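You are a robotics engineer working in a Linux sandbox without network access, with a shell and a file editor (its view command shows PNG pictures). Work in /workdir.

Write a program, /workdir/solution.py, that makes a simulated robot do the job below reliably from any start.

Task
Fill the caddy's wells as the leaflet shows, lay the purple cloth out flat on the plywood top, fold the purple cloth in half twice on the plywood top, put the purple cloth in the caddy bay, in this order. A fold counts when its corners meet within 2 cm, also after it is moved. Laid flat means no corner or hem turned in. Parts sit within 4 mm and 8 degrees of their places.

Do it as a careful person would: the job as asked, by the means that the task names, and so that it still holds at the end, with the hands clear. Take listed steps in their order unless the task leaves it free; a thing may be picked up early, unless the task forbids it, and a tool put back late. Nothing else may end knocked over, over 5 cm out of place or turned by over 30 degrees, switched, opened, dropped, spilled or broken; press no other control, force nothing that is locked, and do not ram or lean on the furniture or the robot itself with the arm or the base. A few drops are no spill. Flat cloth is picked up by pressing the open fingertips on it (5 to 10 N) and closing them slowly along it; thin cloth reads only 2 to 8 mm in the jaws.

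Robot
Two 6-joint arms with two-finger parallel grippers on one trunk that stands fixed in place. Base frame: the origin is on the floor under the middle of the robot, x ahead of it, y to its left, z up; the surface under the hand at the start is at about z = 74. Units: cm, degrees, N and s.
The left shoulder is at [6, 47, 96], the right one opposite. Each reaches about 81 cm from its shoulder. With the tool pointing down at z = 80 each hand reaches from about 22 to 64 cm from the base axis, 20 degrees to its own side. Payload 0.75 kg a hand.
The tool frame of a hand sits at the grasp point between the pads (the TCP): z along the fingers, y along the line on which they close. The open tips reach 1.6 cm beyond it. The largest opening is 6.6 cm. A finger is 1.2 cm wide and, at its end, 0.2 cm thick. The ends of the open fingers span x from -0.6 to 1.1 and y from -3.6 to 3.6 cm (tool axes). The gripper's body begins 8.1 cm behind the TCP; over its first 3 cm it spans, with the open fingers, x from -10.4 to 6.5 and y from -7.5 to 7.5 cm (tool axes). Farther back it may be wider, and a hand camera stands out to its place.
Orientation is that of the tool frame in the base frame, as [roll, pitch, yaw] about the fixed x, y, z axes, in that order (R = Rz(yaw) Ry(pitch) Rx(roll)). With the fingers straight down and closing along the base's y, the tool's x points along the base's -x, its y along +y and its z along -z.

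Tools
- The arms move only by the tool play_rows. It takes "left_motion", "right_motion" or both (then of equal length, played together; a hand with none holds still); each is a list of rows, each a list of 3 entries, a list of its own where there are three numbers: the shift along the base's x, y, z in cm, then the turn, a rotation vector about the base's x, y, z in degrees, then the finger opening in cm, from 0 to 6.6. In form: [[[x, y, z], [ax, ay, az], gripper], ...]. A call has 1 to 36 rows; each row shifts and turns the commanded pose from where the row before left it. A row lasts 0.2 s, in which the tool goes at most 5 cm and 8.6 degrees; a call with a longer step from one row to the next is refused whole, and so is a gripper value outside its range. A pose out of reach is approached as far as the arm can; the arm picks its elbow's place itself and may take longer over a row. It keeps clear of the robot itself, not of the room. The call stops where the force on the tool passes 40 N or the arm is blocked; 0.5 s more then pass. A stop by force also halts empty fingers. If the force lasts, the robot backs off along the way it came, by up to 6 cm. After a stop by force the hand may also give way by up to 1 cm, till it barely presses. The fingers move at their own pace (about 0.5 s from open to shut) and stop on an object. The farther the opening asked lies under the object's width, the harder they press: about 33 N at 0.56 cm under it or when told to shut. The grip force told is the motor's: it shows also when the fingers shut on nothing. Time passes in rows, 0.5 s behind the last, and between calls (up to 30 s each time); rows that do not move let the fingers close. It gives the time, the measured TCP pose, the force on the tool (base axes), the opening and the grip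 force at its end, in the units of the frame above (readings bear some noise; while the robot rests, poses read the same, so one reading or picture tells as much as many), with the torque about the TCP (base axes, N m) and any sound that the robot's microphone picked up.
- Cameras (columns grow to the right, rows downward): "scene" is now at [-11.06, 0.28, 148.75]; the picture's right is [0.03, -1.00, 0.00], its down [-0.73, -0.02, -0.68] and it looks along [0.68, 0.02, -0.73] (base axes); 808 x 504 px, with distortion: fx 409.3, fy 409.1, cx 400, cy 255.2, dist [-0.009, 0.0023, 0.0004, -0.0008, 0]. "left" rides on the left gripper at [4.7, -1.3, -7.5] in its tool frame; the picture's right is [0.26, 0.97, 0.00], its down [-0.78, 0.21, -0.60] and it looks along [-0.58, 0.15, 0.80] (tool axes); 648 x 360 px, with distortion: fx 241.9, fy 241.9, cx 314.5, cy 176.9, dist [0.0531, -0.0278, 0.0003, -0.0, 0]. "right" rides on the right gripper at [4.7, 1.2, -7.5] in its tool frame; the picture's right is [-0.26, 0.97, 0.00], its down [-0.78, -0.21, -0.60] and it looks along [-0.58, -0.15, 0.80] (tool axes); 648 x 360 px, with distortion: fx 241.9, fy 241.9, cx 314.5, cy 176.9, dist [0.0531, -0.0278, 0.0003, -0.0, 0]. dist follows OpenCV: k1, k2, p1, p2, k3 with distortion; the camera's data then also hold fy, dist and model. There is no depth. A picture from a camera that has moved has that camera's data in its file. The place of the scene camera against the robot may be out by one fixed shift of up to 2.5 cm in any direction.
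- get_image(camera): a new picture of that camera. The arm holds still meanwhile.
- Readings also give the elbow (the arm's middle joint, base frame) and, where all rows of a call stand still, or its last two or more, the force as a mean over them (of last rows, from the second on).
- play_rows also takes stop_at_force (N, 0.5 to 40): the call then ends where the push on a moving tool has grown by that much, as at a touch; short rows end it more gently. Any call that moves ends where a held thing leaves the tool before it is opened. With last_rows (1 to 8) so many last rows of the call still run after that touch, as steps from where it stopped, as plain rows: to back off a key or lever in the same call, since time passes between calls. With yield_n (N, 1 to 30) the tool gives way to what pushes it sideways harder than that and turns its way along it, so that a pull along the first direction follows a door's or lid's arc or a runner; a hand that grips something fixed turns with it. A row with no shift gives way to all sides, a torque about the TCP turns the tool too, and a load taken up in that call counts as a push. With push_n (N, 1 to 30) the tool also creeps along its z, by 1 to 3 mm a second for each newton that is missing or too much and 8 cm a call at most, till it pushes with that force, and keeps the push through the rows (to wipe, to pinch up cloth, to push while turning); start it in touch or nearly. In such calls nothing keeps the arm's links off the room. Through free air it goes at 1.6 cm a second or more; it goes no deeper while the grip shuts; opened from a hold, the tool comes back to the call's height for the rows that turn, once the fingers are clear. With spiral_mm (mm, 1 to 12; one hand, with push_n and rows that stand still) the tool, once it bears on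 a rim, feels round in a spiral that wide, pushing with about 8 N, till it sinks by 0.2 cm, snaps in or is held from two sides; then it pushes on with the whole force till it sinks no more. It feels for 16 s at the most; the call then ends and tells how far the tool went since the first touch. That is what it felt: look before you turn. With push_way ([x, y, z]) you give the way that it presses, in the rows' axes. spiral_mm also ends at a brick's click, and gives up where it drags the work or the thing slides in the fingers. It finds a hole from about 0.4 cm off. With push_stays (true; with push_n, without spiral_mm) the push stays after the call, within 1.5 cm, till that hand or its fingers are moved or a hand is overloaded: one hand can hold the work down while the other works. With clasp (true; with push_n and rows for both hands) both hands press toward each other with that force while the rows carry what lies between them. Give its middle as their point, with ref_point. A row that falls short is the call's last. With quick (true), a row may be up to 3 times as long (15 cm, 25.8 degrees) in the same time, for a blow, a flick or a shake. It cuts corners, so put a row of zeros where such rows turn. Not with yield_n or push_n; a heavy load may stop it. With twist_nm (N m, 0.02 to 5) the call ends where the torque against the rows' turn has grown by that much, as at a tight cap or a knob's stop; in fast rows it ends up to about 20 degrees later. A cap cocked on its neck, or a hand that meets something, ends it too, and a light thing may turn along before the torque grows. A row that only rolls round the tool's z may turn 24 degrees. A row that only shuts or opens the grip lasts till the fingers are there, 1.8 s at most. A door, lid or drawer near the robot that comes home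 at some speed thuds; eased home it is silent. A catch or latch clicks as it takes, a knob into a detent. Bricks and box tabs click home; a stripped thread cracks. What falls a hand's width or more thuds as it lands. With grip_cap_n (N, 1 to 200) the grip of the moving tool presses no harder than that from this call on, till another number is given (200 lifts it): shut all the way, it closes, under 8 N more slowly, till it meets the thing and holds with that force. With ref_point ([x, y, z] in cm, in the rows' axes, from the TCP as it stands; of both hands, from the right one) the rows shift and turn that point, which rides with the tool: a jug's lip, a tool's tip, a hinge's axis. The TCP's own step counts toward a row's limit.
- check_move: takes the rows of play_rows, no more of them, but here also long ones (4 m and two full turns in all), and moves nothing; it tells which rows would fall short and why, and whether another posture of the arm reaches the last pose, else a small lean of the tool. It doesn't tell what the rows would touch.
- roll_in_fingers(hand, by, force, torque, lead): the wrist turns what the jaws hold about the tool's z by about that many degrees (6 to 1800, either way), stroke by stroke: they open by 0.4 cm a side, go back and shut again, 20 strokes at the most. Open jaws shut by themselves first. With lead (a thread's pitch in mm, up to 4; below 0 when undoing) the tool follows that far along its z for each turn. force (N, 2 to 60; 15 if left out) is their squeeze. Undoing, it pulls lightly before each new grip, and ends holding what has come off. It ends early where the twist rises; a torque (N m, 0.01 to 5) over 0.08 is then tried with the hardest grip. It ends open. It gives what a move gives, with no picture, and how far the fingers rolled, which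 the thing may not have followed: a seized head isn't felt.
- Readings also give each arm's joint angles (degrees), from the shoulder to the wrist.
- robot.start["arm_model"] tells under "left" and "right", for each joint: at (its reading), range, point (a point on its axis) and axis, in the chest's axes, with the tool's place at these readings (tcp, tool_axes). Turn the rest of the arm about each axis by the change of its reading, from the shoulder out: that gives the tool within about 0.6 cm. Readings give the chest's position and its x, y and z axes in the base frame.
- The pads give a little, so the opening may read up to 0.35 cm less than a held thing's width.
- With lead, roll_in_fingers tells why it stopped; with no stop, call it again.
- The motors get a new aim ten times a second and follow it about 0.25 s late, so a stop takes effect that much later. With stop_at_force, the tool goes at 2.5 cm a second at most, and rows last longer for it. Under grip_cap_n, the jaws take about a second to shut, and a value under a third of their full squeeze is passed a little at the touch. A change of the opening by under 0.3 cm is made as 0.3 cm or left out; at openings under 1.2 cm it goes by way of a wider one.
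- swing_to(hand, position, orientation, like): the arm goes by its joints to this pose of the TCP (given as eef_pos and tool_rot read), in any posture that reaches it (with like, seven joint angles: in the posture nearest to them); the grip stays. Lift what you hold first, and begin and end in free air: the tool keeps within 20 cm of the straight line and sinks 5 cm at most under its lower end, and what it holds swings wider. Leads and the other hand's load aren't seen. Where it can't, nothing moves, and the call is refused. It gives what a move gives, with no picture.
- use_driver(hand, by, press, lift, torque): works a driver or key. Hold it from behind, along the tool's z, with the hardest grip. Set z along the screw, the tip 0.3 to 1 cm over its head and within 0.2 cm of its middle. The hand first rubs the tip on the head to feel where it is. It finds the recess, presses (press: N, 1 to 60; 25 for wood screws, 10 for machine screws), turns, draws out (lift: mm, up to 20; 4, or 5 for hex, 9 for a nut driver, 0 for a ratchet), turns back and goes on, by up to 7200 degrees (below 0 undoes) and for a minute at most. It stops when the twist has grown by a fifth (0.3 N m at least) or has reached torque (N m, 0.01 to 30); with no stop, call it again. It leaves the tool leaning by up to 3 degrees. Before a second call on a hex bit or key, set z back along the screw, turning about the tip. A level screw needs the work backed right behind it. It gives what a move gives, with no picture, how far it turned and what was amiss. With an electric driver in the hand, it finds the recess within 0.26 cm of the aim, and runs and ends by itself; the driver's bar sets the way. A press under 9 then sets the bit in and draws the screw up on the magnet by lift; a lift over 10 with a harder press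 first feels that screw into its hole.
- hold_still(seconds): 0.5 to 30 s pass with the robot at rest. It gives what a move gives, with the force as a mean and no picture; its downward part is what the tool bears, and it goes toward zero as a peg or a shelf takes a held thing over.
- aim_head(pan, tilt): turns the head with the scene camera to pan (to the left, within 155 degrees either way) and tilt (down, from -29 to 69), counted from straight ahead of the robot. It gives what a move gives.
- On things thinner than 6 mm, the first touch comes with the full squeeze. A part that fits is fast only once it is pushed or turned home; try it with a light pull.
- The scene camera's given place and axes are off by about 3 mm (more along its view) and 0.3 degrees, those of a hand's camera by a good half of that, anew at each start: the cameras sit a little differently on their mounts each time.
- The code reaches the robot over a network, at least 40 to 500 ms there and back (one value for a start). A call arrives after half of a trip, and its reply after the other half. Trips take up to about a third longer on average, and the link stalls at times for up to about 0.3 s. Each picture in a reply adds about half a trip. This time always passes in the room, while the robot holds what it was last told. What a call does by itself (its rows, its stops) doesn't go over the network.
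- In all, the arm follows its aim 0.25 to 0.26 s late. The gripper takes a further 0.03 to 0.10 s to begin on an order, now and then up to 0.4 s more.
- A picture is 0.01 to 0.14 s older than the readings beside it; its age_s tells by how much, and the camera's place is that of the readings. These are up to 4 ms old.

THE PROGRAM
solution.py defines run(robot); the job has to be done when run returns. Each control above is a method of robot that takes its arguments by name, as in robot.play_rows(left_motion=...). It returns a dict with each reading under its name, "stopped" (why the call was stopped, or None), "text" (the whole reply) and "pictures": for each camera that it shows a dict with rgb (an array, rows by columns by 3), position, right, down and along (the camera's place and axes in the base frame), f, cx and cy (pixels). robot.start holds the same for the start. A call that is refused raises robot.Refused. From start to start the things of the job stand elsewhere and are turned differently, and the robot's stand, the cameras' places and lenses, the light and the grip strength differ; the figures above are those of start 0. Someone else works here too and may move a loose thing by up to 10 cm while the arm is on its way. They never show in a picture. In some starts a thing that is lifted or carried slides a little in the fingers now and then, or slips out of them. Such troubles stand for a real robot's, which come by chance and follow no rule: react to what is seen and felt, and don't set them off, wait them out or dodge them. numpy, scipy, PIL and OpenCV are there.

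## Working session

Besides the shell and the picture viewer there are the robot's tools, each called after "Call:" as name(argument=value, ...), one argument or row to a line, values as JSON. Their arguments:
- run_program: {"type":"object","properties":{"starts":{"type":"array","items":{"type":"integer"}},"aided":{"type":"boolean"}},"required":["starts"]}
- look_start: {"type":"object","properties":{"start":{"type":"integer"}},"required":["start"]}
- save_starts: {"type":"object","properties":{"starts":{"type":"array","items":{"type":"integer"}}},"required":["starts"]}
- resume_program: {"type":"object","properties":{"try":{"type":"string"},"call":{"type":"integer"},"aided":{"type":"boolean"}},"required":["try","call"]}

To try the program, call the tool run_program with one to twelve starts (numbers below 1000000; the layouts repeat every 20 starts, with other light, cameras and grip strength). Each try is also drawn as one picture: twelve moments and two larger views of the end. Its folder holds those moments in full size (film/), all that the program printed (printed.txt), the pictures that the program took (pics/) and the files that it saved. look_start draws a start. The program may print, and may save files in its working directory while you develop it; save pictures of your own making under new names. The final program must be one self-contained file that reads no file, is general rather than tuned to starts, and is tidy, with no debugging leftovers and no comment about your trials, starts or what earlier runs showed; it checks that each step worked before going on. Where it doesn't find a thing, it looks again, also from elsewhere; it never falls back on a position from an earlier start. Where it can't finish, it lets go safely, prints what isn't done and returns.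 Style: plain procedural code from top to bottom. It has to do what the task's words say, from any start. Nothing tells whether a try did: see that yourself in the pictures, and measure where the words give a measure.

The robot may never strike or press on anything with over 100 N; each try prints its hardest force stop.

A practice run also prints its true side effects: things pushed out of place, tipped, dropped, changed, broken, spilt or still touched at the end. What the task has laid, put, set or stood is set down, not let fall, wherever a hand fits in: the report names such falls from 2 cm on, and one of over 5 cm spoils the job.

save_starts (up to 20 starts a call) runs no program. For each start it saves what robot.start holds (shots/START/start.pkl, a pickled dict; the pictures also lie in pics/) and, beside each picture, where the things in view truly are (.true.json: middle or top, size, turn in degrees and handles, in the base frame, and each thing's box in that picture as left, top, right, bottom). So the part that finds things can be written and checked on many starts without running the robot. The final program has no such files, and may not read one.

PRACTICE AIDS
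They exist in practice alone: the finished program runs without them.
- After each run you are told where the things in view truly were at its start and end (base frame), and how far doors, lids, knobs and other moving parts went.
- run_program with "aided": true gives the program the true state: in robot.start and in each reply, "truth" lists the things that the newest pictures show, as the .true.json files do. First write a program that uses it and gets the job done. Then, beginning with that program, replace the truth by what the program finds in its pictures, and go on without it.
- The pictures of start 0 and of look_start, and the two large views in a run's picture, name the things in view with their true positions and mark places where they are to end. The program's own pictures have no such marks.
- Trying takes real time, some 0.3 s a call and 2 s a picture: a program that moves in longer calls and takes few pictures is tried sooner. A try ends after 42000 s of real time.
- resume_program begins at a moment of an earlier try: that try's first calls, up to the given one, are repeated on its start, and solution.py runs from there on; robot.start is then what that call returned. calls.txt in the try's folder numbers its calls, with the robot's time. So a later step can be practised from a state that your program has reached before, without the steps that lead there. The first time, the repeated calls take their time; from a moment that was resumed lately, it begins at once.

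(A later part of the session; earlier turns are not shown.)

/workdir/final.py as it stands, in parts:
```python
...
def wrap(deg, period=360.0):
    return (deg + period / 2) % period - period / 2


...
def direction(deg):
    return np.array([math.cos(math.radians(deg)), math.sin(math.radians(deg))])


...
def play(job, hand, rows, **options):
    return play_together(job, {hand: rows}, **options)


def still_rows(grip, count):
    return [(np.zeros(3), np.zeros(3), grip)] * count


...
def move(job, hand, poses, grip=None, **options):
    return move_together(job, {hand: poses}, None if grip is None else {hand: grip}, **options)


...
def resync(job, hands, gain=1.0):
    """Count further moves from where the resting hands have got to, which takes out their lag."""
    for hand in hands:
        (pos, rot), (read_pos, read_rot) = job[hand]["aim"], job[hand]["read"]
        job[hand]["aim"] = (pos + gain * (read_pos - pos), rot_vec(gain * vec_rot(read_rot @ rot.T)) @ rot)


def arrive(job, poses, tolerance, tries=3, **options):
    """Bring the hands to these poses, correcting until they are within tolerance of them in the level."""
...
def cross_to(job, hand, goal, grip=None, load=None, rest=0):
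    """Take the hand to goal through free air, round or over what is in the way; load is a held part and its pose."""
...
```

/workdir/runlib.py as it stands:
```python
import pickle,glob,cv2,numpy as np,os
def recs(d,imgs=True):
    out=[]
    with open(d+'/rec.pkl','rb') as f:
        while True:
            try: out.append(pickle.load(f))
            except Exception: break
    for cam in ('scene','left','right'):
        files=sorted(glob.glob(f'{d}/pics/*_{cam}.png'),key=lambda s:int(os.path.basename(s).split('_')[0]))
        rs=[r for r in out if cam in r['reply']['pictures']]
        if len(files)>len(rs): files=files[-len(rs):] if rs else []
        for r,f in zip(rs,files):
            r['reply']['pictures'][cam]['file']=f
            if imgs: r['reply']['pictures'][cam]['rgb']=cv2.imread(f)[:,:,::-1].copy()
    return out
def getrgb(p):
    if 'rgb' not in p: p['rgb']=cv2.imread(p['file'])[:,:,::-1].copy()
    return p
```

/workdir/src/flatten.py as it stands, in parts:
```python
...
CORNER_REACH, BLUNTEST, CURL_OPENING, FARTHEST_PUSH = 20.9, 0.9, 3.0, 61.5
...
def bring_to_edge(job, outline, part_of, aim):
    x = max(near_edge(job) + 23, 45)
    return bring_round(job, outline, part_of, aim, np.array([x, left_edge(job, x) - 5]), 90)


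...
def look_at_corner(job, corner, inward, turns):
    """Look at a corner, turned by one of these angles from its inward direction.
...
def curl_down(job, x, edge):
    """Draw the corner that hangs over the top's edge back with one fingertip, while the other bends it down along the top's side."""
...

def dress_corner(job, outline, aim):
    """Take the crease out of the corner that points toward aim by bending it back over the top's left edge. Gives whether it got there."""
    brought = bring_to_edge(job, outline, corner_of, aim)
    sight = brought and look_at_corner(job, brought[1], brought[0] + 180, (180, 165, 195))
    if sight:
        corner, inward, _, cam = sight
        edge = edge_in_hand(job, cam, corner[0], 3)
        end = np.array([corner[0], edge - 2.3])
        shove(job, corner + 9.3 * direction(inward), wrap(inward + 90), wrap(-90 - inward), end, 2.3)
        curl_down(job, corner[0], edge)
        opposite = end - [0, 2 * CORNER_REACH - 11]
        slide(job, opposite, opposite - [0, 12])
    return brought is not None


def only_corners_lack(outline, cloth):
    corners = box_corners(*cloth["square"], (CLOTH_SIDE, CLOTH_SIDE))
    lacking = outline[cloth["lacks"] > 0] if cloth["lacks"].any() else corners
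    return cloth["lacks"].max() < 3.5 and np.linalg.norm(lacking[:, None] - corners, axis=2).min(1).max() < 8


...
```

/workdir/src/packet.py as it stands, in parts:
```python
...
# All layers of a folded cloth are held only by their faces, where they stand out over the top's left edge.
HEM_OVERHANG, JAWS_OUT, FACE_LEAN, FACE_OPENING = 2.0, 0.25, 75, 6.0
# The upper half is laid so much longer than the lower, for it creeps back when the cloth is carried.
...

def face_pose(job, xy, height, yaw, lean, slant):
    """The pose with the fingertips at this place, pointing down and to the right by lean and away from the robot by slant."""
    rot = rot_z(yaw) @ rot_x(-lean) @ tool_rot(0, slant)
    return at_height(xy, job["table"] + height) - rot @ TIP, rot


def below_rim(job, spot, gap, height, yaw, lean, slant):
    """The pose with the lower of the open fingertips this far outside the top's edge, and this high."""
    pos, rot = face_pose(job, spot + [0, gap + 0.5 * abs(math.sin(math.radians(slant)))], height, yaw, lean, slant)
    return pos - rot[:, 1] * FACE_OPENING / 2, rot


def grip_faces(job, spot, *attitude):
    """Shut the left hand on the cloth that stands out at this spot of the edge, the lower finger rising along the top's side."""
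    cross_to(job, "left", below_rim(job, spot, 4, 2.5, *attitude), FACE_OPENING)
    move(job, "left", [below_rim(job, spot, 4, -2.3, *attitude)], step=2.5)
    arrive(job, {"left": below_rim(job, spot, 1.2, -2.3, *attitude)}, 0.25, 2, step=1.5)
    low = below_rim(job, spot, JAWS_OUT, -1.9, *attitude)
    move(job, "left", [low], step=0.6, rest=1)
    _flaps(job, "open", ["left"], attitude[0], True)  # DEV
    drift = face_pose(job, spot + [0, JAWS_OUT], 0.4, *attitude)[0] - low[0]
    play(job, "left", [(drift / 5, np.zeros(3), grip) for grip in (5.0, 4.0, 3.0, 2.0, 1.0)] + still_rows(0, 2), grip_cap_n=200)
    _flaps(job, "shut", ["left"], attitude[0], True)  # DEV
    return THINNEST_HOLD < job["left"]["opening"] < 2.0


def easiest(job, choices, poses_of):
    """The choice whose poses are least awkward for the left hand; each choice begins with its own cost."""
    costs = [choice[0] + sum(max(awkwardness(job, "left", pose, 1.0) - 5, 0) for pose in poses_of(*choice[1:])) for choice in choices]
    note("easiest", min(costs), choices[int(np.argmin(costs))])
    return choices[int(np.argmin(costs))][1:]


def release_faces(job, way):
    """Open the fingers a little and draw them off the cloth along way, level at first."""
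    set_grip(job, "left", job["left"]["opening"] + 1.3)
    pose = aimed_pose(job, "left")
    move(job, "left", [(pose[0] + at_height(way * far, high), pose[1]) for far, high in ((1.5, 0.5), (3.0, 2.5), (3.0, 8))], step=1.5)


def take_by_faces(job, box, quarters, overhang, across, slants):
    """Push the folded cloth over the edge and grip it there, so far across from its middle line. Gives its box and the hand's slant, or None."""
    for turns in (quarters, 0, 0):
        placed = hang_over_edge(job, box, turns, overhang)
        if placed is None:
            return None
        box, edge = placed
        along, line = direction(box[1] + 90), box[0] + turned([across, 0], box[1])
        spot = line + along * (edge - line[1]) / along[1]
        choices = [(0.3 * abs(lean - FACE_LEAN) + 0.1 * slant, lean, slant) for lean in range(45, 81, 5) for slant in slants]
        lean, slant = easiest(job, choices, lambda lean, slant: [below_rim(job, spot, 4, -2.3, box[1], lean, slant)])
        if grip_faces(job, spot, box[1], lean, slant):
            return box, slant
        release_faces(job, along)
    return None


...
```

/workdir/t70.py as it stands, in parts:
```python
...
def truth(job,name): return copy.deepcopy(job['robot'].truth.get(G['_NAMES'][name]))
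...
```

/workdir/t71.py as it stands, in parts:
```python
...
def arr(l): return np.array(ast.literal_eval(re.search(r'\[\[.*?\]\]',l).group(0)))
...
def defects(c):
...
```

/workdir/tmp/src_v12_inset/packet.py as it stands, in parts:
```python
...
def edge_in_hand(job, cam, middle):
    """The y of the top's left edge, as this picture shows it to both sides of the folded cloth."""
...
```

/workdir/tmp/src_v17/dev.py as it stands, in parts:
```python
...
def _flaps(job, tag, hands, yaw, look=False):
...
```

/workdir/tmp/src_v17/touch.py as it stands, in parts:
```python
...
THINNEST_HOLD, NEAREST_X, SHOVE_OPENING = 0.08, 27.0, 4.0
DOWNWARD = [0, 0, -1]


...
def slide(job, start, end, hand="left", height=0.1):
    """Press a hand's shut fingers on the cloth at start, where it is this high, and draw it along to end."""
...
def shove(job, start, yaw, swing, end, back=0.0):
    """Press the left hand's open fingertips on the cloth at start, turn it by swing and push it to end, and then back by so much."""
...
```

View /workdir/tmp/a.png

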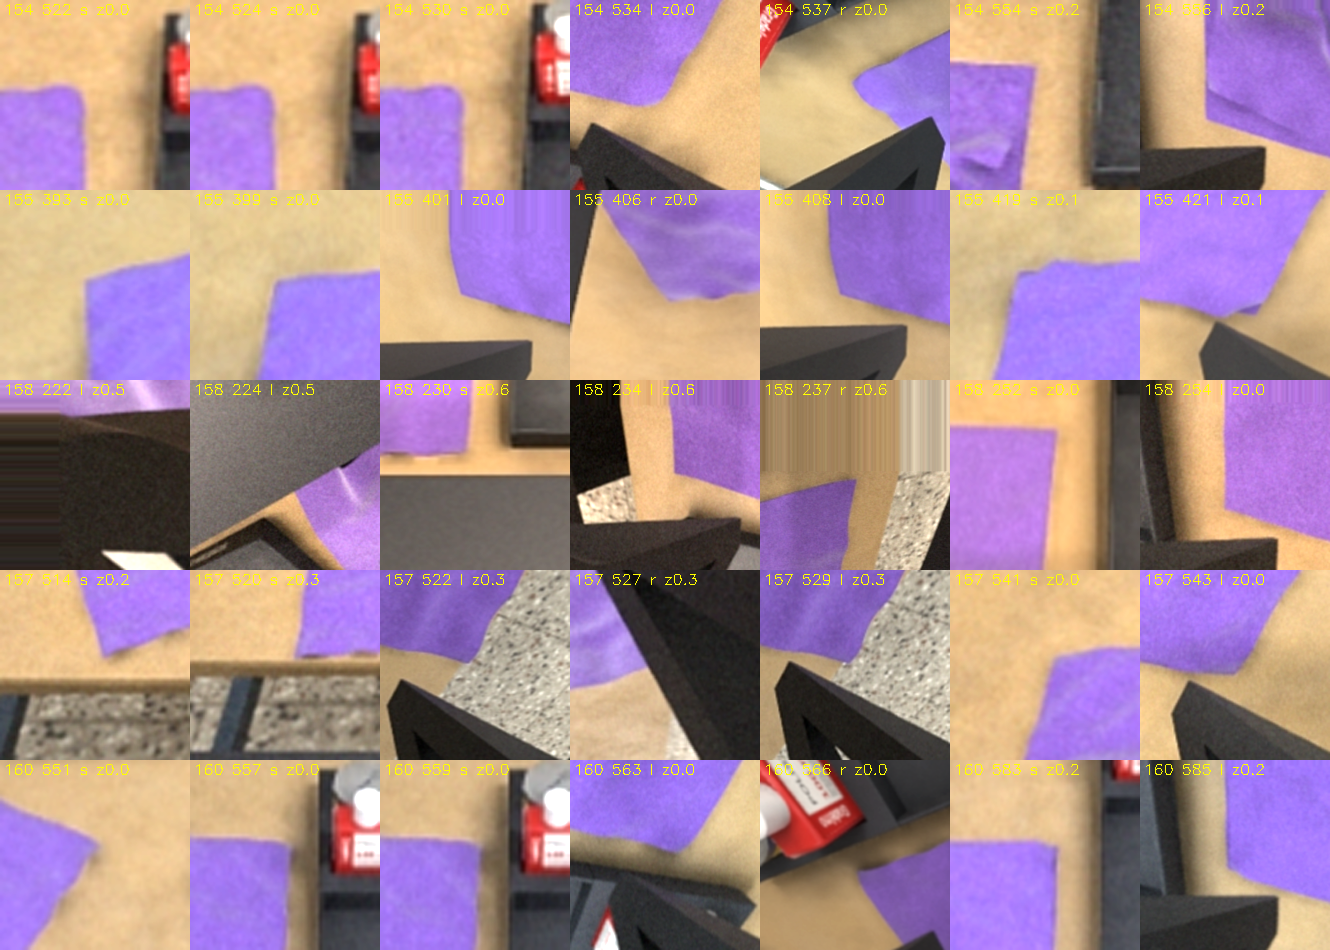

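```bash
cd /workdir && ls exp_q*; ls -d runs/03[789]* runs/04[03]* | tr '\n' ' '; for r in runs/038* runs/039* runs/040*; do echo == $r; grep -v -E "touch|lifted|slid|plan|shoved|edge|carried" $r/log.txt | cut -c1-170 | head -40; done
```

```text
exp_q0.py
exp_q1.py
exp_q2.py
exp_q3.py
runs/037_start81 runs/037_start82 runs/037_start83 runs/037_start84 runs/037_start85 runs/037_start87 runs/037_start88 runs/037_start89 runs/037_start91 runs/037_start92 runs/037_start94 runs/037_start96 runs/038_start82 runs/039_start82 runs/040_start82 runs/043_start115 == runs/038_start82
[6 463 674] caddy [40.29, -1.01, 74.0] -0.36 377 0.97
[8 468 679] sighting 306 0.97 shift [-0.88, -1.5, -0.29] misses [0.1]
[10 472 681] sighting 242 0.93 shift [0.02, 0.12, -0.12] misses [0.9, 0.6]
[12 475 684] sighting 343 0.99 shift [0.25, -0.01, 0.13] misses [1.1, 1.1, 0.6]
[14 478 687] sighting 352 0.98 shift [0.04, 0.05, 0.03] misses [1.5, 0.8, 0.7, 1.0]
[16 481 689] sighting 325 0.98 shift [-0.04, -0.14, -0.0] misses [1.1, 0.9, 0.8, 1.4, 0.9]
[18 484 692] sighting 278 0.99 shift [0.01, -0.05, -0.0] misses [1.0, 0.9, 0.7, 1.4, 1.0, 1.2]
[21 495 700] sighting 319 1.0 shift [-0.93, -1.16, 0.34] misses [0.1]
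[23 498 703] sighting 278 0.99 shift [0.01, 0.14, 0.09] misses [1.0, 0.7]
[25 501 705] sighting 324 0.97 shift [-0.06, 0.09, 0.2] misses [1.4, 0.6, 0.9]
[27 504 708] sighting 342 0.95 shift [-0.0, -0.14, 0.06] misses [1.5, 0.7, 1.1, 0.9]
[29 508 711] sighting 339 0.95 shift [0.05, -0.0, -0.09] misses [1.2, 0.8, 1.2, 1.4, 1.0]
[31 510 713] sighting 255 1.0 shift [0.06, -0.11, -0.05] misses [1.1, 0.8, 1.0, 1.7, 1.4, 1.6]
[33 516 718] STATE begin [[54.59, 48.69, 74.1], [25.69, 46.99, 75.6], [26.19, 17.99, 74.1], [54.19, 20.09, 75.9]] sides [29.0, 29.0, 28.1, 28.7] diag 41.82 39.19 tip [27.
[33 516 718] D [55.56, 19.31] 137.23
[35 521 722] VIEW 47.23
[37 525 725] VIEW -42.77
[39 530 728] VIEW -132.77
[41 535 732] VIEW 0
[43 539 735] VIEW 60
[46 545 742] STATE low [[54.59, 48.69, 74.1], [25.69, 46.99, 75.6], [26.19, 17.99, 74.1], [54.09, 20.09, 75.9]] sides [29.0, 29.0, 28.0, 28.7] diag 41.82 39.12 tip [50.47
[49 548 752] STATE sweep 4 [[56.39, 47.19, 74.1], [27.59, 45.49, 75.9], [27.79, 16.69, 74.1], [56.39, 18.29, 75.7]] sides [28.9, 28.9, 28.7, 28.9] diag 41.81 39.61 tip [5
[52 551 761] STATE sweep 2.5 [[56.69, 46.89, 74.1], [27.89, 45.19, 75.8], [28.09, 16.39, 74.1], [56.59, 18.09, 75.7]] sides [28.9, 28.9, 28.6, 28.8] diag 41.81 39.47 tip 
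[55 554 768] STATE sweep 1.2 [[56.69, 46.89, 74.1], [27.89, 45.19, 75.8], [28.09, 16.39, 74.1], [56.49, 18.19, 75.9]] sides [28.9, 28.9, 28.5, 28.8] diag 41.81 39.33 tip 
[58 558 785] STATE pressed [[57.09, 46.69, 74.1], [28.39, 44.79, 75.9], [28.69, 15.99, 74.1], [57.09, 17.79, 75.9]] sides [28.8, 28.9, 28.5, 29.0] diag 41.82 39.4 tip [55
[60 561 792] STATE after [[57.09, 46.69, 74.1], [28.39, 44.79, 75.9], [28.69, 15.99, 74.1], [56.89, 17.99, 75.9]] sides [28.8, 28.9, 28.3, 28.8] diag 41.82 39.12 tip [54.
[62 563 794] VIEW 47.23
== runs/039_start82
[2 459 4] CORNER begin D [54.9, 21.1, 75.9] inward 1.54 high 1.80 heading 137.23 tip [31.27, 57.79, 101.77] from corner 43.80 0.0 [0.6, -0.1, -5.9]
[6 468 13] CORNER swept 2.3 D [54.19, 20.09, 75.9] inward 1.54 high 1.80 heading 137.23 tip [54.41, 22.13, 74.47] from corner 2.76 0.0 [-16.3, 7.3, 3.0]
[9 471 20] CORNER pressed D [54.59, 20.09, 75.9] inward 1.24 high 1.80 heading 137.23 tip [54.75, 21.91, 74.02] from corner 2.36 0.0 [-11.9, 5.3, 13.6]
[12 475 31] CORNER swept 1.2 D [54.09, 18.29, 75.9] inward 1.40 high 1.80 heading 133.35 tip [54.32, 19.98, 74.1] from corner 2.46 0.0 [-17.4, 9.2, 4.9]
[15 478 39] CORNER pressed D [54.29, 18.09, 75.9] inward 1.33 high 1.80 heading 133.35 tip [54.57, 19.78, 74.01] from corner 2.36 0.0 [-14.6, 8.2, 14.2]
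[18 482 49] CORNER swept 0.3 D [53.99, 15.29, 75.9] inward 1.36 high 1.80 heading 128.4 tip [54.39, 16.91, 74.09] from corner 2.38 0.0 [-18.9, 10.8, 3.7]
[21 484 57] CORNER pressed D [54.29, 15.09, 75.9] inward 1.32 high 1.80 heading 128.7 tip [54.6, 16.66, 74.0] from corner 2.35 0.0 [-16.0, 9.3, 13.0]
[24 488 66] CORNER after D [53.99, 12.29, 75.9] inward 1.55 high 1.80 heading 125.25 tip [54.07, 13.63, 79.29] from corner 2.59 0.0 [-0.9, 0.2, -6.3]
[26 491 68] VIEW 47.23
[27 491 69] CORNER begin B [31.59, 44.39, 75.8] inward 0.70 high 1.70 heading -54.75 tip [54.07, 16.07, 76.8] from corner 36.81 6.61 [6.9, -3.0, 3.9]
[29 496 74] STOPPED ['left'] stopped in row 4 (left hand): the force on the tool passed its limit at 52 N (the readings [(array([35. , 39.1, 75.8]), array([ 0.4, -0.9,  0
[40 517 117] arrive [[-0.09, 0.11, 0.13]]
[45 521 128] CORNER pressed B [41.49, 77.09, 72.2] inward 0.72 high -1.90 heading -86.99 tip [41.89, 73.55, 73.95] from corner 4.28 2.03 [-6.9, -4.4, 10.2]
[48 524 137] CORNER opened 4.3 outer y 0.88 B [41.59, 75.59, 71.2] inward 2.22 high -2.90 heading -86.99 tip [42.0, 72.83, 73.61] from corner 5.00 4.26 [4.7, 6.5, 2.7]
[51 528 145] CORNER opened 6.6 outer y 1.58 B [40.49, 76.09, 74.1] inward 1.66 high 0.00 heading -86.99 tip [42.17, 72.43, 73.25] from corner 5.41 6.58 [6.1, 8.8, 10.1]
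[53 530 151] CORNER curled B [41.19, 76.99, 73.3] inward 0.80 high -0.80 heading -86.99 tip [41.92, 71.18, 79.66] from corner 6.65 6.55 [0.8, 1.0, -7.7]
[58 540 171] CORNER back B [41.69, 68.39, 74.6] inward 0.09 high 0.50 heading -86.3 tip [42.93, 31.92, 82.4] from corner 36.57 0.0 [-1.2, -0.2, -6.9]
[59 540 171] CORNER back D [43.99, 28.49, 75.9] inward 1.31 high 1.80 heading 93.7 tip [42.93, 31.92, 82.4] from corner 4.80 0.0 [-1.2, -0.2, -6.9]
[61 544 175] VIEW 0
== runs/040_start82
[3 462 6] SEE 0.98 41.66 0 open 0.99 top 75.9 [[55.3, 49.7, 74.1], [26.4, 48.0, 75.6], [26.9, 19.0, 74.1], [54.9, 21.1, 75.9]] sides [28.7, 29.0, 29.0, 28.1]
[5 465 9] corner [55.06, 48.24] -134.15 short 0.05 view 90.0 True
[5 465 9]    true A off 1.48 high 0.0 [0.24, 1.46]
[7 469 12] corner [25.23, 47.18] -41.97 short 1.42 view -60.0 True
[7 469 12]    true B off 1.43 high 1.5 [1.17, 0.82]
[7 469 12] FAULT 137.0 True
[7 469 12] tuck 137.0 [25.37, 47.66] 0.0 goal [45.0, 69.09]
[13 484 33] SEE 0.98 0 -1 open 0.99 top 75.9 [[63.5, 55.7, 74.1], [38.4, 70.1, 75.3], [22.9, 46.0, 74.1], [47.4, 32.1, 75.9]] sides [28.6, 29.0, 28.7, 28.2]
[13 484 33] tuck 104.0 [37.66, 70.14] 0.0 goal [45.0, 69.09]
[19 497 47] SEE 0.96 0 -1 open 0.97 top 75.9 [[66.6, 50.4, 74.3], [45.0, 69.4, 75.3], [24.8, 48.5, 74.1], [46.7, 31.1, 75.9]] sides [27.8, 28.8, 29.1, 28.0]
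[19 497 47] tuck 93.0 [44.18, 69.57] 0.0 goal [45.0, 69.09]
[21 501 50] corner [44.28, 69.59] -87.28 short 0.15 view 165.0 True
[21 501 50]    true B off 0.74 high 1.2 [0.72, -0.19]
[27 510 73] FLAPS over left tip [44.6, 72.3, 74.3] hold 3.97 A[21.3, -11.7, 0.0] B[0.7, 5.7, -5.2] C[-20.6, -10.7, 0.0] D[-0.5, -30.3, 1.8] top 75.9
[32 523 91] arrive [[0.03, -0.09, 0.03]]
[44 545 128] SEE 0.99 41.64 0 open 1.0 top 75.2 [[65.5, 48.3, 74.1], [45.2, 69.3, 74.1], [23.6, 49.6, 74.1], [43.6, 29.9, 75.2]] sides [28.6, 29.2, 29.2, 28.1]
[46 548 130] corner [45.82, 69.92] -92.62 short 0.55 view 75.0 True
[46 548 130]    true B off 0.89 high 0.0 [-0.63, -0.63]
[48 551 132] corner [23.92, 49.29] -1.14 short 0.24 view -45.0 True
[48 551 132]    true C off 0.45 high 0.0 [-0.33, 0.3]
[50 557 136] corner [43.51, 27.64] 87.1 short 1.53 view 90.0 True
[50 557 136]    true D off 2.25 high 1.1 [0.07, 2.25]
[50 557 136] FAULT 268.0 False
[50 557 136] tuck 268.0 [43.92, 28.11] 0.0 goal [45.0, 69.09]
[56 574 153] SEE 0.97 0 -1 open 1.0 top 75.3 [[55.5, 24.7, 74.1], [46.4, 52.5, 74.1], [18.4, 44.0, 74.1], [28.1, 17.9, 75.3]] sides [28.3, 29.3, 29.3, 27.9]
[56 574 153] tuck 242.0 [27.15, 16.11] 0.0 goal [45.0, 69.09]
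[59 583 165] STOPPED ['left'] stopped in row 17 (left hand): the force on the tool passed its limit at 46 N (the reading [(array([68.1, 46.5, 75.7]), array([-2.6, -0.3,  
[62 588 169] SEE 0.98 0 -1 open 1.0 top 75.3 [[61.3, 21.8, 74.1], [65.9, 50.2, 74.1], [37.2, 56.0, 74.1], [33.7, 28.1, 75.3]] sides [28.3, 28.8, 29.3, 28.1]
[62 588 169] tuck 215.0 [32.18, 26.94] 0.0 goal [45.0, 69.09]
[68 600 186] SEE 0.96 0 -1 open 0.98 top 75.3 [[51.4, 30.5, 74.1], [65.1, 55.4, 74.1], [40.2, 70.9, 74.1], [27.9, 45.9, 75.3]] sides [28.1, 28.4, 29.3, 27.9]
[68 600 186] tuck 195.0 [25.69, 45.34] 0.0 goal [45.0, 69.09]
[74 615 206] SEE 0.94 0 -1 open 0.96 top 75.6 [[28.1, 18.5, 74.2], [54.6, 27.9, 74.1], [46.2, 55.8, 74.1], [20.9, 45.0, 75.3]] sides [27.5, 28.1, 29.1, 27.5]
[74 615 206] tuck 153.0 [18.38, 46.91] 0.0 goal [45.0, 69.09]
[80 630 223] SEE 0.94 0 -1 open 0.97 top 75.7 [[33.3, 34.4, 74.1], [58.4, 22.8, 74.1], [72.6, 48.4, 74.1], [46.8, 58.9, 75.3]] sides [28.0, 27.7, 29.3, 27.9]
[80 630 223] tuck 109.0 [46.16, 61.55] 0.0 goal [45.0, 69.09]
[86 642 239] SEE 0.98 0 -1 open 0.99 top 75.3 [[24.1, 48.0, 74.1], [44.3, 27.2, 74.1], [65.8, 46.7, 74.1], [45.9, 65.9, 75.3]] sides [28.2, 29.0, 29.0, 27.7]
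[86 642 239] tuck 88.0 [45.84, 68.65] 0.0 goal [45.0, 69.09]
[88 646 242] corner [46.31, 68.79] -93.67 short 1.17 view 165.0 True
[88 646 242]    true D off 2.92 high 1.2 [-0.42, -2.89]
[94 656 259] FLAPS over left tip [46.9, 72.2, 74.3] hold 3.97 A[-21.7, -12.0, 0.0] B[-1.8, -32.9, 0.0] C[20.0, -13.1, 0.0] D[-0.2, 4.0, -4.1] top 75.0
```

```bash
cd /workdir && cat > t102.py <<'E'
# sequence of corner looks and dressings
import re,ast,glob,sys,numpy as np
from t71 import arr,defects
for d in sorted(sum([glob.glob('runs/%s_start*'%r) for r in sys.argv[1:]],[])):
    s='';short=None
    for l in open(d+'/log.txt'):
        if '] corner ' in l: short=float(re.search(r'short (\S+)',l).group(1));view=float(re.search(r'view (\S+)',l).group(1))
        elif '   true ' in l:
            m=re.search(r'true (\w) off (\S+) high (\S+)',l)
            if abs(view)<120: s+=' %s%.1f(z%s)'%(m.group(1),short,m.group(3))
            else: s+=' [DRESS %s]'%m.group(1)
        elif 'FLAPS over' in l and not s.endswith(']'): s+=' [edge]'
        elif '] lay ' in l: s+=' L'
        elif 'GAPS flat' in l:
            c=arr(l);e=defects(c);s+=' => '+' '.join('%s e%.1f z%.1f'%(k,e[i],c[i,2]-74.1) for i,k in enumerate('ABCD') if e[i]>.7 or c[i,2]>74.6)
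    print(d[5:].replace('_start',':'),s)
E
python3 t102.py 041 044 045 | cut -c1-330
```

```text
041:101  L L L L L [edge] A0.4(z0.0) B0.4(z0.0) D0.2(z0.0) C0.3(z0.0) => B e1.1 z0.0
041:102 Traceback (most recent call last):
  File "/workdir/t102.py", line 7, in <module>
    if '] corner ' in l: short=float(re.search(r'short (\S+)',l).group(1));view=float(re.search(r'view (\S+)',l).group(1))
                                     ^^^^^^^^^^^^^^^^^^^^^^^^^^^^^^^^^
AttributeError: 'NoneType' object has no attribute 'group'
```

```bash
cd /workdir && sed -i "s/if '\] corner ' in l:/if '] corner ' in l and 'short' in l:/" t102.py && python3 t102.py 041 044 045 | cut -c1-330
```

```text
041:101  L L L L L [edge] A0.4(z0.0) B0.4(z0.0) D0.2(z0.0) C0.3(z0.0) => B e1.1 z0.0
041:102 
041:103  L L L L L L L L D0.4(z0.3) A1.8(z1.3) [DRESS A] A1.7(z1.4) [DRESS A] A1.0(z1.2) D0.3(z0.2) B2.9(z1.7) [DRESS B] B0.2(z0.0) C0.3(z0.0) B0.3(z0.0) A1.3(z1.5) [DRESS A] A0.8(z1.3) B0.5(z0.0) D0.2(z0.1) C0.2(z0.0) => A e0.9 z1.4
041:107  L L L L L L D0.3(z0.0) A0.5(z0.0) B0.5(z0.3) C0.1(z0.4) => D e1.0 z0.0
041:108 
041:109  L A0.4(z0.0) B0.3(z0.0) D0.1(z0.0) C0.2(z0.1) => B e1.0 z0.0
041:111 
041:112  L L A0.2(z0.0) D0.6(z0.1) A0.3(z0.0) D0.6(z0.1) C0.4(z0.0) A0.2(z0.0) C0.5(z0.0) B0.2(z0.1) D0.5(z0.1) A0.2(z0.0) C0.4(z0.0) => B e0.8 z0.1 D0.3(z0.1) C0.5(z0.0) B0.2(z0.1) D0.4(z0.1) C0.4(z0.0) B0.2(z0.0)
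041:113  L L A0.3(z0.2) B0.5(z0.0) C0.3(z0.0) A0.6(z0.2) B0.3(z0.0) C0.1(z0.0) B0.1(z0.0) A0.3(z0.2) C0.2(z0.0) D0.1(z0.3) => 
041:115  L L L [edge] D0.5(z0.0) A0.1(z0.0) C0.3(z0.0) B0.9(z0.0) => B e1.7 z0.0
041:116  L L [edge] D0.3(z0.2) C0.8(z0.0) B0.1(z0.0) A0.6(z0.0) => 
041:119  L [edge] A0.1(z0.0) B0.2(z0.0) D0.3(z0.0) C0.3(z0.0) => 
044:140  L B1.2(z0.0) [DRESS B] B0.4(z0.0) A0.1(z0.0) C0.4(z0.0) => 
044:141  L L L B0.3(z0.0) A0.1(z0.0) D1.4(z0.9) [DRESS D] D0.9(z1.0) A0.1(z0.0) C0.3(z-0.5) D0.7(z1.0) A0.0(z0.0) C0.2(z0.0) B0.1(z0.0) => D e1.8 z1.0 L L L L L L B0.3(z0.0) C0.2(z0.0) A0.5(z0.3) D0.6(z1.1) => D e1.0 z1.1 L L L C0.6(z0.3) B0.2(z0.6) D0.4(z0.0) => B e0.6 z0.6
044:142  L L D0.4(z1.3) A0.1(z0.0) B0.2(z0.0) C0.8(z1.1) D0.5(z1.3) A0.1(z0.0) C0.7(z1.0) A0.1(z0.0) D0.4(z1.3) B0.1(z0.0) C0.9(z1.1) [DRESS C] L B0.1(z0.0) A0.1(z0.8) C0.5(z0.2) B0.1(z0.0) A0.0(z0.6) C0.1(z0.4) D1.0(z1.0) A0.1(z0.6) B0.1(z0.0) D0.8(z1.0) A0.2(z0.5) B0.2(z0.0) C0.6(z0.4) D1.0(z1.0) => A e0.2 z0.6 D e1.1 z1.0
044:143  L L C0.3(z0.0) B1.7(z0.0) [DRESS B] B0.1(z0.0) A0.2(z0.0) D0.2(z0.0) => D e0.8 z0.0
044:144  L A0.2(z0.0) B0.3(z0.1) C0.3(z0.3) D0.1(z0.0) => B e1.3 z0.1
044:145  L L [edge] A0.2(z0.8) D1.0(z1.3) [DRESS D] D0.4(z0.5) C0.2(z0.0) B0.4(z0.0) A0.3(z0.8) => A e0.1 z0.8 B e1.1 z0.0
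044:146  L L D0.6(z0.2) A0.2(z0.0) B0.1(z0.0) C0.3(z0.0) => D e0.8 z0.2
044:147  L A0.1(z0.0) B0.2(z0.0) C0.1(z0.0) A0.0(z0.0) B0.4(z0.0) D0.3(z0.4) C0.1(z0.0) => D e1.4 z0.2
044:148  L L [edge] A0.1(z0.0) B1.3(z1.7) [DRESS B] B0.1(z0.0) C0.1(z0.0) D0.2(z0.0) => D e0.9 z0.0
044:149  L A0.5(z0.4) B0.2(z0.0) D0.1(z0.3) C0.1(z0.0) => 
044:150  L B0.4(z0.2) D0.1(z0.1) C0.2(z0.0) A0.7(z1.2) => A e0.7 z1.2
044:151  L L L L L L [edge]
045:152  L L [edge] A0.4(z0.0) B0.2(z0.0) D0.7(z0.2) C0.8(z0.0) => D e1.3 z0.3
045:153  L L [edge] A0.3(z0.0) B0.1(z0.0) C0.1(z0.0) => B e0.8 z0.0
045:154  L L L L B0.5(z0.0) A0.1(z0.0) D1.4(z0.2) [DRESS D] D0.4(z0.0) C0.1(z0.0) D0.4(z0.0) A0.2(z0.0) C0.1(z-0.1) D0.6(z0.0) A0.2(z0.0) C0.1(z-0.1) B0.2(z0.0) [edge] D0.5(z0.0) C0.1(z0.0) B0.3(z0.0) A0.1(z0.0) D0.5(z0.0) C0.1(z0.0) [edge] D0.3(z0.0) C0.1(z0.0) B0.4(z0.1) => D e1.2 z0.0
045:155  L L L C0.1(z0.0) B0.2(z0.0) D2.5(z0.0) [DRESS D] D0.5(z0.0) C0.2(z0.0) B0.3(z0.0) => 
045:156  L L L L [edge] A0.3(z0.1) D0.5(z0.0) C0.3(z0.0) A0.1(z0.0) D0.4(z0.0) C0.1(z0.5) => C e0.2 z0.6 D e0.8 z0.0
045:157  L L L L L L L L L [edge] B1.2(z0.0) [DRESS B] B0.7(z0.0) A0.1(z0.2) D0.7(z0.8) => A e0.9 z0.3 C e0.2 z0.7 D e0.6 z0.7
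045:158  L A0.1(z0.0) D0.0(z0.2) B0.8(z0.5) => B e0.5 z0.6
045:159  L L A0.2(z0.5) D0.8(z0.0) B0.5(z0.4) => A e0.8 z0.5
045:160  L L L L L L B0.8(z0.0) C0.5(z0.2) D0.2(z0.8) D0.2(z0.8) C0.3(z0.5) A0.8(z0.8) C0.2(z0.4) D0.2(z0.8) B1.0(z0.0) [DRESS B] B0.2(z0.0) A0.3(z0.6) C0.6(z0.4) D0.2(z0.9) => B e1.5 z0.0 D e0.5 z0.6
045:161  L L L B0.2(z0.0) A0.2(z0.0) D0.1(z0.0) => 
045:162  L L D1.7(z1.6) [DRESS D] D0.7(z0.7) A0.1(z0.0) B0.1(z0.0) C0.1(z0.1) => D e0.1 z0.7
045:163  L L L [edge] B0.1(z0.6) A0.1(z0.0) D0.5(z0.0) C0.1(z0.1) => D e1.0 z0.0
```

```bash
cd /workdir && cat > t103.py <<'E'
# transport: grip depth of the layers against the change of offsets
import re,ast,glob,sys,numpy as np
from t71 import arr
rows=[]
for d in sorted(sum([glob.glob('runs/%s_start*'%r) for r in sys.argv[1:]],[])):
    L=open(d+'/log.txt').read().split('\n');st={};pos={}
    for l in L:
        if 'GAPS flat' in l:
            c=arr(l);m=c.mean(0);pos={('F' if c[i,0]>m[0] else 'N')+('L' if c[i,1]>m[1] else 'R'):i for i in range(4)};st={}
        elif 'GAPS shoved' in l: st['pre']=arr(l)
        elif 'GAPS end' in l: st['end']=arr(l)
        elif 'overhang' in l: st['o']=float(l.split()[4])
        elif 'FLAPS' in l and pos:
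            tag=l.split()[4]
            if tag in('shut','open','hung','landed'): st[tag]=np.array([ast.literal_eval(v) for k,v in re.findall(r'([ABCD])(\[.*?\])',l)]);st['hold'+tag]=float(re.search(r'hold (\S+)',l).group(1))
        elif '] grip ' in l: st['g']=l.split()[-2:]
    if 'hung' in st and 'end' in st and np.ptp(st['end'],axis=0).max()<5:
        o=[pos[p] for p in ('NR','FR','FL','NL')];a,b=[st[k][o]-st[k][o][:2].mean(0) for k in('pre','end')]
        rows.append((st['shut'][o][:2,1].mean(),d[-3:],'o %.1f'%st['o'],'depth',st['shut'][o][:,1].round(1),'droop',st['open'][o][:2,2].round(1),st['holdshut'],st['g'],'creep',(b-a)[2:,:2].round(1).tolist()))
for r in sorted(rows,key=lambda r:r[0]): print(*r[1:])
E
python3 t103.py 041 044 045
```

```text
107 o 2.1 depth [0.3 0.9 1.8 1.8] droop [0.  0.3] 0.4 ['0', '0'] creep [[-0.2, -0.7], [-0.2, -1.0]]
158 o 2.5 depth [-0.2  1.4  2.2  2.2] droop [0. 0.] 0.41 ['0', '0'] creep [[0.1, -0.7], [-0.1, -1.1]]
163 o 1.9 depth [0.7 0.6 1.8 0.7] droop [0.  0.1] 0.42 ['0', '0'] creep [[-0.8, -1.4], [-0.9, -1.8]]
148 o 1.9 depth [0.6 0.8 1.5 1.1] droop [0.  0.1] 0.38 ['0', '0'] creep [[0.0, -0.8], [0.1, -0.9]]
119 o 2.2 depth [0.7 0.8 2.1 1.9] droop [0.  0.1] 0.38 ['0', '0'] creep [[-0.1, -0.5], [-0.2, -0.8]]
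141 o 2.1 depth [0.9 1.1 1.8 1.5] droop [0.  0.2] 0.4 ['0', '0'] creep [[0.1, -0.4], [0.2, -0.5]]
144 o 2.2 depth [0.8 1.3 2.3 2. ] droop [0.  0.3] 0.39 ['0', '0'] creep [[-0.0, -0.5], [-0.1, -0.6]]
155 o 2.1 depth [1.  1.2 0.5 1.9] droop [0.  0.2] 0.39 ['0', '0'] creep [[0.4, -1.0], [-0.1, -1.0]]
161 o 2.0 depth [1.1 1.1 1.8 1.7] droop [0.  0.1] 0.42 ['0', '0'] creep [[0.0, -0.9], [-0.2, -1.1]]
152 o 2.2 depth [0.9 1.4 1.8 1.7] droop [-0.2 -0.4] 0.41 ['0', '0'] creep [[0.1, -0.5], [0.1, -0.8]]
157 o 2.2 depth [1.2 1.2 0.  0.6] droop [-0.9 -0.4] 0.4 ['0', '0'] creep [[0.0, -1.2], [-0.1, -1.3]]
150 o 2.6 depth [1.2 1.3 1.5 1.3] droop [-0.8 -0.7] 0.38 ['0', '0'] creep [[-0.1, -0.6], [-0.2, -1.3]]
116 o 2.0 depth [1.5 1.4 2.  1.4] droop [-0.1  0.1] 0.37 ['0', '0'] creep [[-0.1, -0.6], [-0.1, -0.7]]
146 o 1.9 depth [1.5 1.5 1.8 1.2] droop [-0.4 -0.3] 0.39 ['3', '10'] creep [[-0.0, -0.5], [-0.4, -0.9]]
115 o 2.3 depth [ 1.7  1.4  1.6 -0.1] droop [-0.5 -0.3] 0.41 ['0', '0'] creep [[-0.1, -0.6], [-0.3, -1.3]]
103 o 2.4 depth [1.7 1.6 2.5 2. ] droop [-0.2  0. ] 0.45 ['0', '-10'] creep [[-0.4, -0.7], [-0.4, -1.6]]
160 o 2.2 depth [1.9 1.5 1.9 1.5] droop [-0.9 -0.4] 0.39 ['0', '0'] creep [[-0.0, -0.9], [-0.1, -1.4]]
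113 o 2.6 depth [1.8 1.7 2.  1.5] droop [-0.9 -0.4] 0.38 ['0', '0'] creep [[-0.1, -0.4], [-0.3, -0.9]]
153 o 2.4 depth [1.8 1.7 2.2 1.2] droop [-0.3 -0.2] 0.39 ['0', '0'] creep [[-0.0, -0.2], [-0.1, -0.5]]
147 o 2.4 depth [1.8 1.8 3.2 2.9] droop [-0.7 -0.6] 0.36 ['0', '0'] creep [[-0.5, -1.0], [-0.9, -1.5]]
109 o 2.0 depth [2.  1.8 2.6 2. ] droop [-0.4 -0.2] 0.4 ['0', '0'] creep [[0.1, -0.6], [-0.1, -1.1]]
156 o 2.1 depth [2.1 1.9 2.6 2.2] droop [-0.8  0. ] 0.39 ['0', '0'] creep [[-0.1, -1.1], [-0.3, -1.5]]
159 o 2.5 depth [1.9 2.1 2.2 1.7] droop [-1.  -0.3] 0.39 ['0', '0'] creep [[0.1, -0.6], [-0.1, -1.0]]
101 o 2.2 depth [ 1.9  2.2 -0.   1.4] droop [-0.8 -0.6] 0.39 ['0', '0'] creep [[-0.4, 0.1], [-0.3, -0.6]]
142 o 2.4 depth [2.4 1.8 2.8 1.4] droop [-0.4  0.6] 0.38 ['0', '0'] creep [[-0.4, -0.7], [-0.6, -0.7]]
162 o 2.4 depth [2.  2.2 2.5 2. ] droop [-0.6 -0.3] 0.39 ['0', '0'] creep [[-0.0, -0.4], [-0.3, -0.8]]
143 o 2.5 depth [2.3 2.2 2.7 2.5] droop [-0.9 -0.6] 0.55 ['0', '0'] creep [[0.1, -0.8], [0.1, -0.7]]
145 o 2.3 depth [2.4 2.1 3.3 2.3] droop [-0.5 -0.5] 0.65 ['0', '0'] creep [[0.2, -0.9], [0.1, -1.4]]
140 o 2.5 depth [2.3 2.3 2.6 0.5] droop [-1.  -0.9] 0.37 ['0', '0'] creep [[0.0, -0.6], [-0.6, -0.9]]
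149 o 2.1 depth [2.5 2.2 2.5 1.1] droop [-1.  -0.1] 0.46 ['0', '0'] creep [[-0.4, -0.7], [-0.7, -0.9]]
154 o 2.3 depth [2.7 2.5 2.3 1.5] droop [-0.9 -1. ] 0.41 ['0', '0'] creep [[-0.5, -0.7], [-0.7, -0.8]]
```

```bash
cd /workdir && cat jobat.py exp_r1.py | head -90; for s in 044_start140 045_start154 045_start155 045_start157 045_start160 044_start143 044_start148 045_start162 044_start145 041_start103; do echo == $s; grep -E -A1 "\] corner .*view -?1[678]" runs/$s/log.txt | cut -c1-110 | grep -v "^--"; done
```

```text
# jobat.py run:recindex ... -> tmp/res.py with the job as it was after that record; prints the call number to resume from
import sys,os,pickle,base64,numpy as np,traceback
from runlib import *
class Stop(BaseException): pass
def job_at(d,n):
    R=recs('/workdir/runs/'+d,False);G={}
    exec(compile(open('/workdir/runs/%s/solution.py'%d).read(),'s.py','exec'),G)
    def give(r):
        for p in r['reply']['pictures'].values():
            if 'file' in p: getrgb(p)
        return r['reply']
    class Rb:
        class Refused(Exception): pass
        k=0
        def __getattr__(s,name):
            def call(**a):
                s.k+=1
                if s.k>n: raise Stop()
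                assert R[s.k]['name']==name,(s.k,name,R[s.k]['name'])
                return give(R[s.k])
            return call
    rb=Rb();rb.start=give(R[0]);here=os.getcwd();os.chdir('/tmp')
    if os.path.exists('log.txt'): os.remove('log.txt')
    found={}
    def tracer(frame,event,arg):
        if event=='return' and frame.f_code.co_name in('new_job','resumed'): found['job']=arg
    sys.setprofile(tracer)
    try: G['run'](rb)
    except Stop: pass
    finally: sys.setprofile(None);os.chdir(here)
    job=found['job'];truth=job.pop('robot').truth
    calls=len(open('/workdir/runs/%s/calls.txt'%d).read().strip().split('\n'))
    return job,truth,calls-(len(R)-1)+n
if __name__=='__main__':
    out={}
    for a in sys.argv[1:]:
        d,n=a.split(':');job,truth,call=job_at(d,int(n))
        out[tuple(truth['caddy bay']['top'][:2])]=job;print(d,'resume at call',call,truth['purple cloth'])
    open('tmp/res.py','w').write('''
import base64 as _b64
_JOBS = %r


def resumed(robot):
    jobs = _pickle.loads(_b64.b64decode(_JOBS))
    bay = np.array(robot.truth['caddy bay']['top'][:2])
    job = jobs[min(jobs, key=lambda k: np.linalg.norm(bay - k))]
    job['robot'] = robot
    return job
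'''%base64.b64encode(pickle.dumps(out)).decode())


DEV_LIMIT = 2000


def _side(job, corner, azimuth, tilt=45, far=4.0):
    pose = tip_pose(job, corner - direction(azimuth) * far, 1.0, tool_rot(azimuth, tilt))
    q = joints_at(job, 'left', *pose)
    note('SIDE', azimuth, tilt, 'margin', joint_margin(q), q, awkwardness(job, 'left', pose, FULL_OPEN))
    if awkwardness(job, 'left', pose, FULL_OPEN) < 20:
        cross_to(job, 'left', raised(pose, 4), FULL_OPEN)
        move(job, 'left', [pose], rest=2)
        hand_look(job, 'left')
        move(job, 'left', [raised(pose, 5)])


def run(robot):
    robot = _Spy(robot)
    robot.hold_still(seconds=0.5)
    scene = robot.get_image(camera='scene')
    job = resumed(robot)
    take_readings(job, scene if 'left_eef_pos' in scene else robot.hold_still(seconds=0.5))
    for hand in HANDS:
        forget_command(job, hand)
    box = box_on_top(job)
    _gaps(job, 'strip')
    corner = box[0] + turned(box[2] / 2, box[1])
    for az in (-90, -45):
        _side(job, corner, az)
    for attempt in range(2):
        middle, yaw, size = box
        x, edge = edge_place(job, box)
        shove(job, middle + turned([0, size[1] / 2 - 7.8], yaw), yaw, -yaw, np.array([x, edge - 2.3]), 10 if attempt == 0 else 2.0)
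        if attempt:
            curl_down(job, x + 6, edge)
            slide(job, np.array([x, edge - 22]), np.array([x, edge - 32]))
        box = box_on_top(job)
        _gaps(job, 'after %d' % attempt)
        _side(job, box[0] + turned(box[2] / 2, box[1]), -90)
== 044_start140
[238 429 479] corner [43.71, 61.82] -74.01 short 1.43 view 165.0 True
[238 429 479]    true B off 2.25 high 0.0 [0.44, -2.2]
== 045_start154
[345 755 935] corner [50.66, 66.3] -81.49 short 1.27 view 165.0 True
[345 755 935]    true D off 1.80 high 0.0 [0.18, -1.79]
== 045_start155
[352 734 861] corner [47.45, 53.34] -102.72 short 3.05 view 165.0 True
[352 734 861]    true D off 6.42 high 0.0 [-1.98, -6.11]
== 045_start157
[479 1191 1643] corner [55.34, 60.33] -96.26 short 1.31 view 165.0 True
[479 1191 1643]    true B off 2.15 high 0.0 [-1.49, -1.55]
== 045_start160
[468 1084 1471] corner [46.54, 59.36] -94.18 short 1.11 view 165.0 True
[468 1084 1471]    true B off 1.15 high 0.0 [0.13, -1.14]
== 044_start143
[289 500 561] corner [44.88, 64.87] -88.54 short 0.64 view 165.0 True
[289 500 561]    true B off 1.18 high 0.0 [-0.08, -1.17]
== 044_start148
[334 623 769] corner [49.9, 64.86] -88.22 short 0.12 view 165.0 True
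[334 623 769]    true B off 1.65 high 1.7 [-0.42, -1.59]
== 045_start162
[234 420 471] corner [45.17, 72.27] -85.93 short 0.27 view 165.0 True
[234 420 471]    true D off 1.95 high 1.6 [0.91, -1.73]
== 044_start145
[332 641 767] corner [48.61, 62.1] -105.32 short 0.1 view 165.0 True
[332 641 767]    true D off 0.98 high 0.9 [-0.31, -0.93]
== 041_start103
[378 801 1310] corner [42.06, 68.13] -74.33 short 0.46 view 165.0 True
[378 801 1310]    true A off 0.72 high 1.2 [0.01, -0.72]
[417 878 1494] corner [44.16, 64.79] -81.4 short 0.31 view 165.0 True
[417 878 1494]    true A off 0.71 high 1.3 [0.21, -0.68]
[484 1014 1764] corner [45.78, 61.57] -85.07 short 2.32 view 165.0 True
[484 1014 1764]    true B off 4.56 high 1.7 [-0.21, -4.56]
[529 1104 1874] corner [47.39, 64.33] -107.54 short 0.18 view 165.0 True
[529 1104 1874]    true A off 1.95 high 1.6 [-0.71, -1.82]
```

```bash
cd /workdir && mkdir -p tmp/src_v18 && cp src/* tmp/src_v18/ && python3 - <<'E'
import re
def sub(f,a,b,n=1):
    s=open(f).read(); assert s.count(a)==n,(f,a,s.count(a)); open(f,'w').write(s.replace(a,b))
P='src/packet.py';T='src/touch.py';F='src/flatten.py'
s=open(P).read()
a=s.index('def face_pose(');b=s.index('def release_faces(')
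block=s[a:b];s=s[:a]+s[b:]
s=s.replace('HEM_OVERHANG, JAWS_OUT, FACE_LEAN, FACE_OPENING = 2.0, 0.25, 75, 6.0','HEM_OVERHANG = 2.0')
old=s[s.index('        choices = [(0.3 * abs(lean - FACE_LEAN)'):s.index('            return box, slant')]
s=s.replace(old,'''        lean, slant = face_attitude(job, spot, box[1], slants)
        grip_faces(job, spot, (box[1], lean, slant))
        if THINNEST_HOLD < job["left"]["opening"] < 2.0:
''')
open(P,'w').write(s)
a=block.index('def grip_faces(');b=block.index('def easiest(')
new=block[:a]+block[b:]+'''def face_attitude(job, spot, yaw, slants):
    """The handiest lean, and the handiest of these slants, for a grip at this spot of the edge."""
    choices = [(0.3 * abs(lean - FACE_LEAN) + 0.1 * slant, lean, slant) for lean in range(45, 81, 5) for slant in slants]
    return easiest(job, choices, lambda lean, slant: [below_rim(job, spot, 4, -2.3, yaw, lean, slant)])


def grip_faces(job, spot, attitude, depth=2.3, opening=0.0):
    """Close the left hand on the cloth that stands out at this spot of the edge, the lower finger rising along the top's side."""
    cross_to(job, "left", below_rim(job, spot, 4, 2.5, *attitude), FACE_OPENING)
    move(job, "left", [below_rim(job, spot, 4, -depth, *attitude)], step=2.5)
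    arrive(job, {"left": below_rim(job, spot, 1.2, -depth, *attitude)}, 0.25, 2, step=1.5)
    low = below_rim(job, spot, JAWS_OUT, 0.4 - depth, *attitude)
    move(job, "left", [low], step=0.6, rest=1)
    _flaps(job, "open", ["left"], attitude[0], True)  # DEV
    drift = face_pose(job, spot + [0, JAWS_OUT], 0.4, *attitude)[0] - low[0]
    play(job, "left", [(drift / 5, np.zeros(3), grip) for grip in (5.0, 4.0, 3.0, 2.0, 1.0)] + still_rows(opening, 2), grip_cap_n=200)
    _flaps(job, "shut", ["left"], attitude[0], True)  # DEV
'''
open(T,'a').write('\n\n'+new)
sub(T,'DOWNWARD = [0, 0, -1]\n','JAWS_OUT, FACE_LEAN, FACE_OPENING = 0.25, 75, 6.0\nDOWNWARD = [0, 0, -1]\n')
s=open(F).read()
a=s.index('def dress_corner(');b=s.index('def only_corners_lack')
s=s[:a]+'''def curl_up(job, x, edge):
    """Stand the corner that juts over the top's edge up between the slack jaws, and let it run out round the inner fingertip."""
    spot = np.array([x, edge])
    lean, slant = face_attitude(job, spot, 0, (0, 10, 20))
    grip_faces(job, spot, (0, lean, slant), 3.5, job['v'].get('gap', 0.5))
    last = job['v'].get('lean', 10)
    poses = [face_pose(job, spot + [0, out], high, 0, lean, slant) for out, high, lean in ((0.3, 0.6, 45), (0.3, 0.6, last), (5, 0.6, last), (5, 8, last))]
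    move(job, "left", poses[:2], step=1.0, rest=1)
    _flaps(job, "stood", ["left"], 0, True)  # DEV
    move(job, "left", poses[2:3], step=0.8, rest=1)
    _flaps(job, "run out", ["left"], 0, True)  # DEV
    move(job, "left", poses[3:], rest=2)
    resync(job, ["left"])


def push_corner(job, corner, inward, overhang, back):
    """Look at the corner from inside, and push it over the top's left edge by so much and back. Gives its x, the edge's y and
    how far its tip fell short; or None."""
    sight = look_at_corner(job, corner, inward, (180, 165, 195))
    if sight is None:
        return None
    corner, inward, short, cam = sight
    edge = edge_in_hand(job, cam, corner[0], 3)
    shove(job, corner + 9.3 * direction(inward), wrap(inward + 90), wrap(-90 - inward), np.array([corner[0], edge + overhang - 9.3]), back)
    return corner[0], edge, short


def dress_corner(job, outline, aim, humped=False):
    """Take the crease out of the corner that points toward aim by bending it back at the top's left edge. Gives whether it got there.

    Bending it down opens any corner out. One that was turned under, which looks short from inside too, is then bent up."""
    brought = bring_to_edge(job, outline, corner_of, aim)
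    pushed = brought and push_corner(job, brought[1], brought[0] + 180, 7.0, 2.3)
    if pushed:
        x, edge, short = pushed
        curl_down(job, x, edge)
        pushed = push_corner(job, np.array([x, edge - 0.5]), -90, 3.3, 0) if humped or short > 0.55 else None
        if pushed:
            curl_up(job, *pushed[:2])
        opposite = np.array([x, edge + 8.7 - 2 * CORNER_REACH + 2 * bool(pushed)])
        slide(job, opposite, opposite - [0, 12])
    return brought is not None


'''+s[b:]
open(F,'w').write(s)
s=open('jobat.py').read()
s=s.replace("out[tuple(truth['caddy bay']['top'][:2])]=job;print(d,'resume at call',call,truth['purple cloth'])","out[job['time']]=job;print(d,'resume at call',call,job['time'],truth['purple cloth']['own_corners'])")
s=s.replace("""    bay = np.array(robot.truth['caddy bay']['top'][:2])
    job = jobs[min(jobs, key=lambda k: np.linalg.norm(bay - k))]""","""    job = jobs[min(jobs, key=lambda k: abs(robot.start['t'] - k))]""")
open('jobat.py','w').write(s)
E
for s in 044_start140:238 045_start154:345 045_start155:352 044_start143:289 045_start160:468 045_start157:479; do d=${s%:*}; k=${s#*:}; grep -B3 "^\[$k .*corner" runs/$d/log.txt | grep -E "tuck" | tail -1 | cut -c1-80; done
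```

```text
[236 425 476] tuck 107.0 [43.51, 62.28] 0.0 goal [45.0, 58.78]
[343 750 932] tuck 98.0 [50.89, 66.22] 0.0 goal [49.0, 66.29]
[350 730 857] tuck 75.0 [47.74, 53.57] 0.0 goal [45.0, 55.29]
[287 496 558] tuck 91.0 [45.03, 64.12] 0.0 goal [45.0, 64.11]
[466 1079 1468] tuck 446.0 [46.66, 59.76] 0.0 goal [45.0, 59.79]
[477 1186 1639] tuck 85.0 [54.76, 59.99] 0.0 goal [53.5, 59.14]
```

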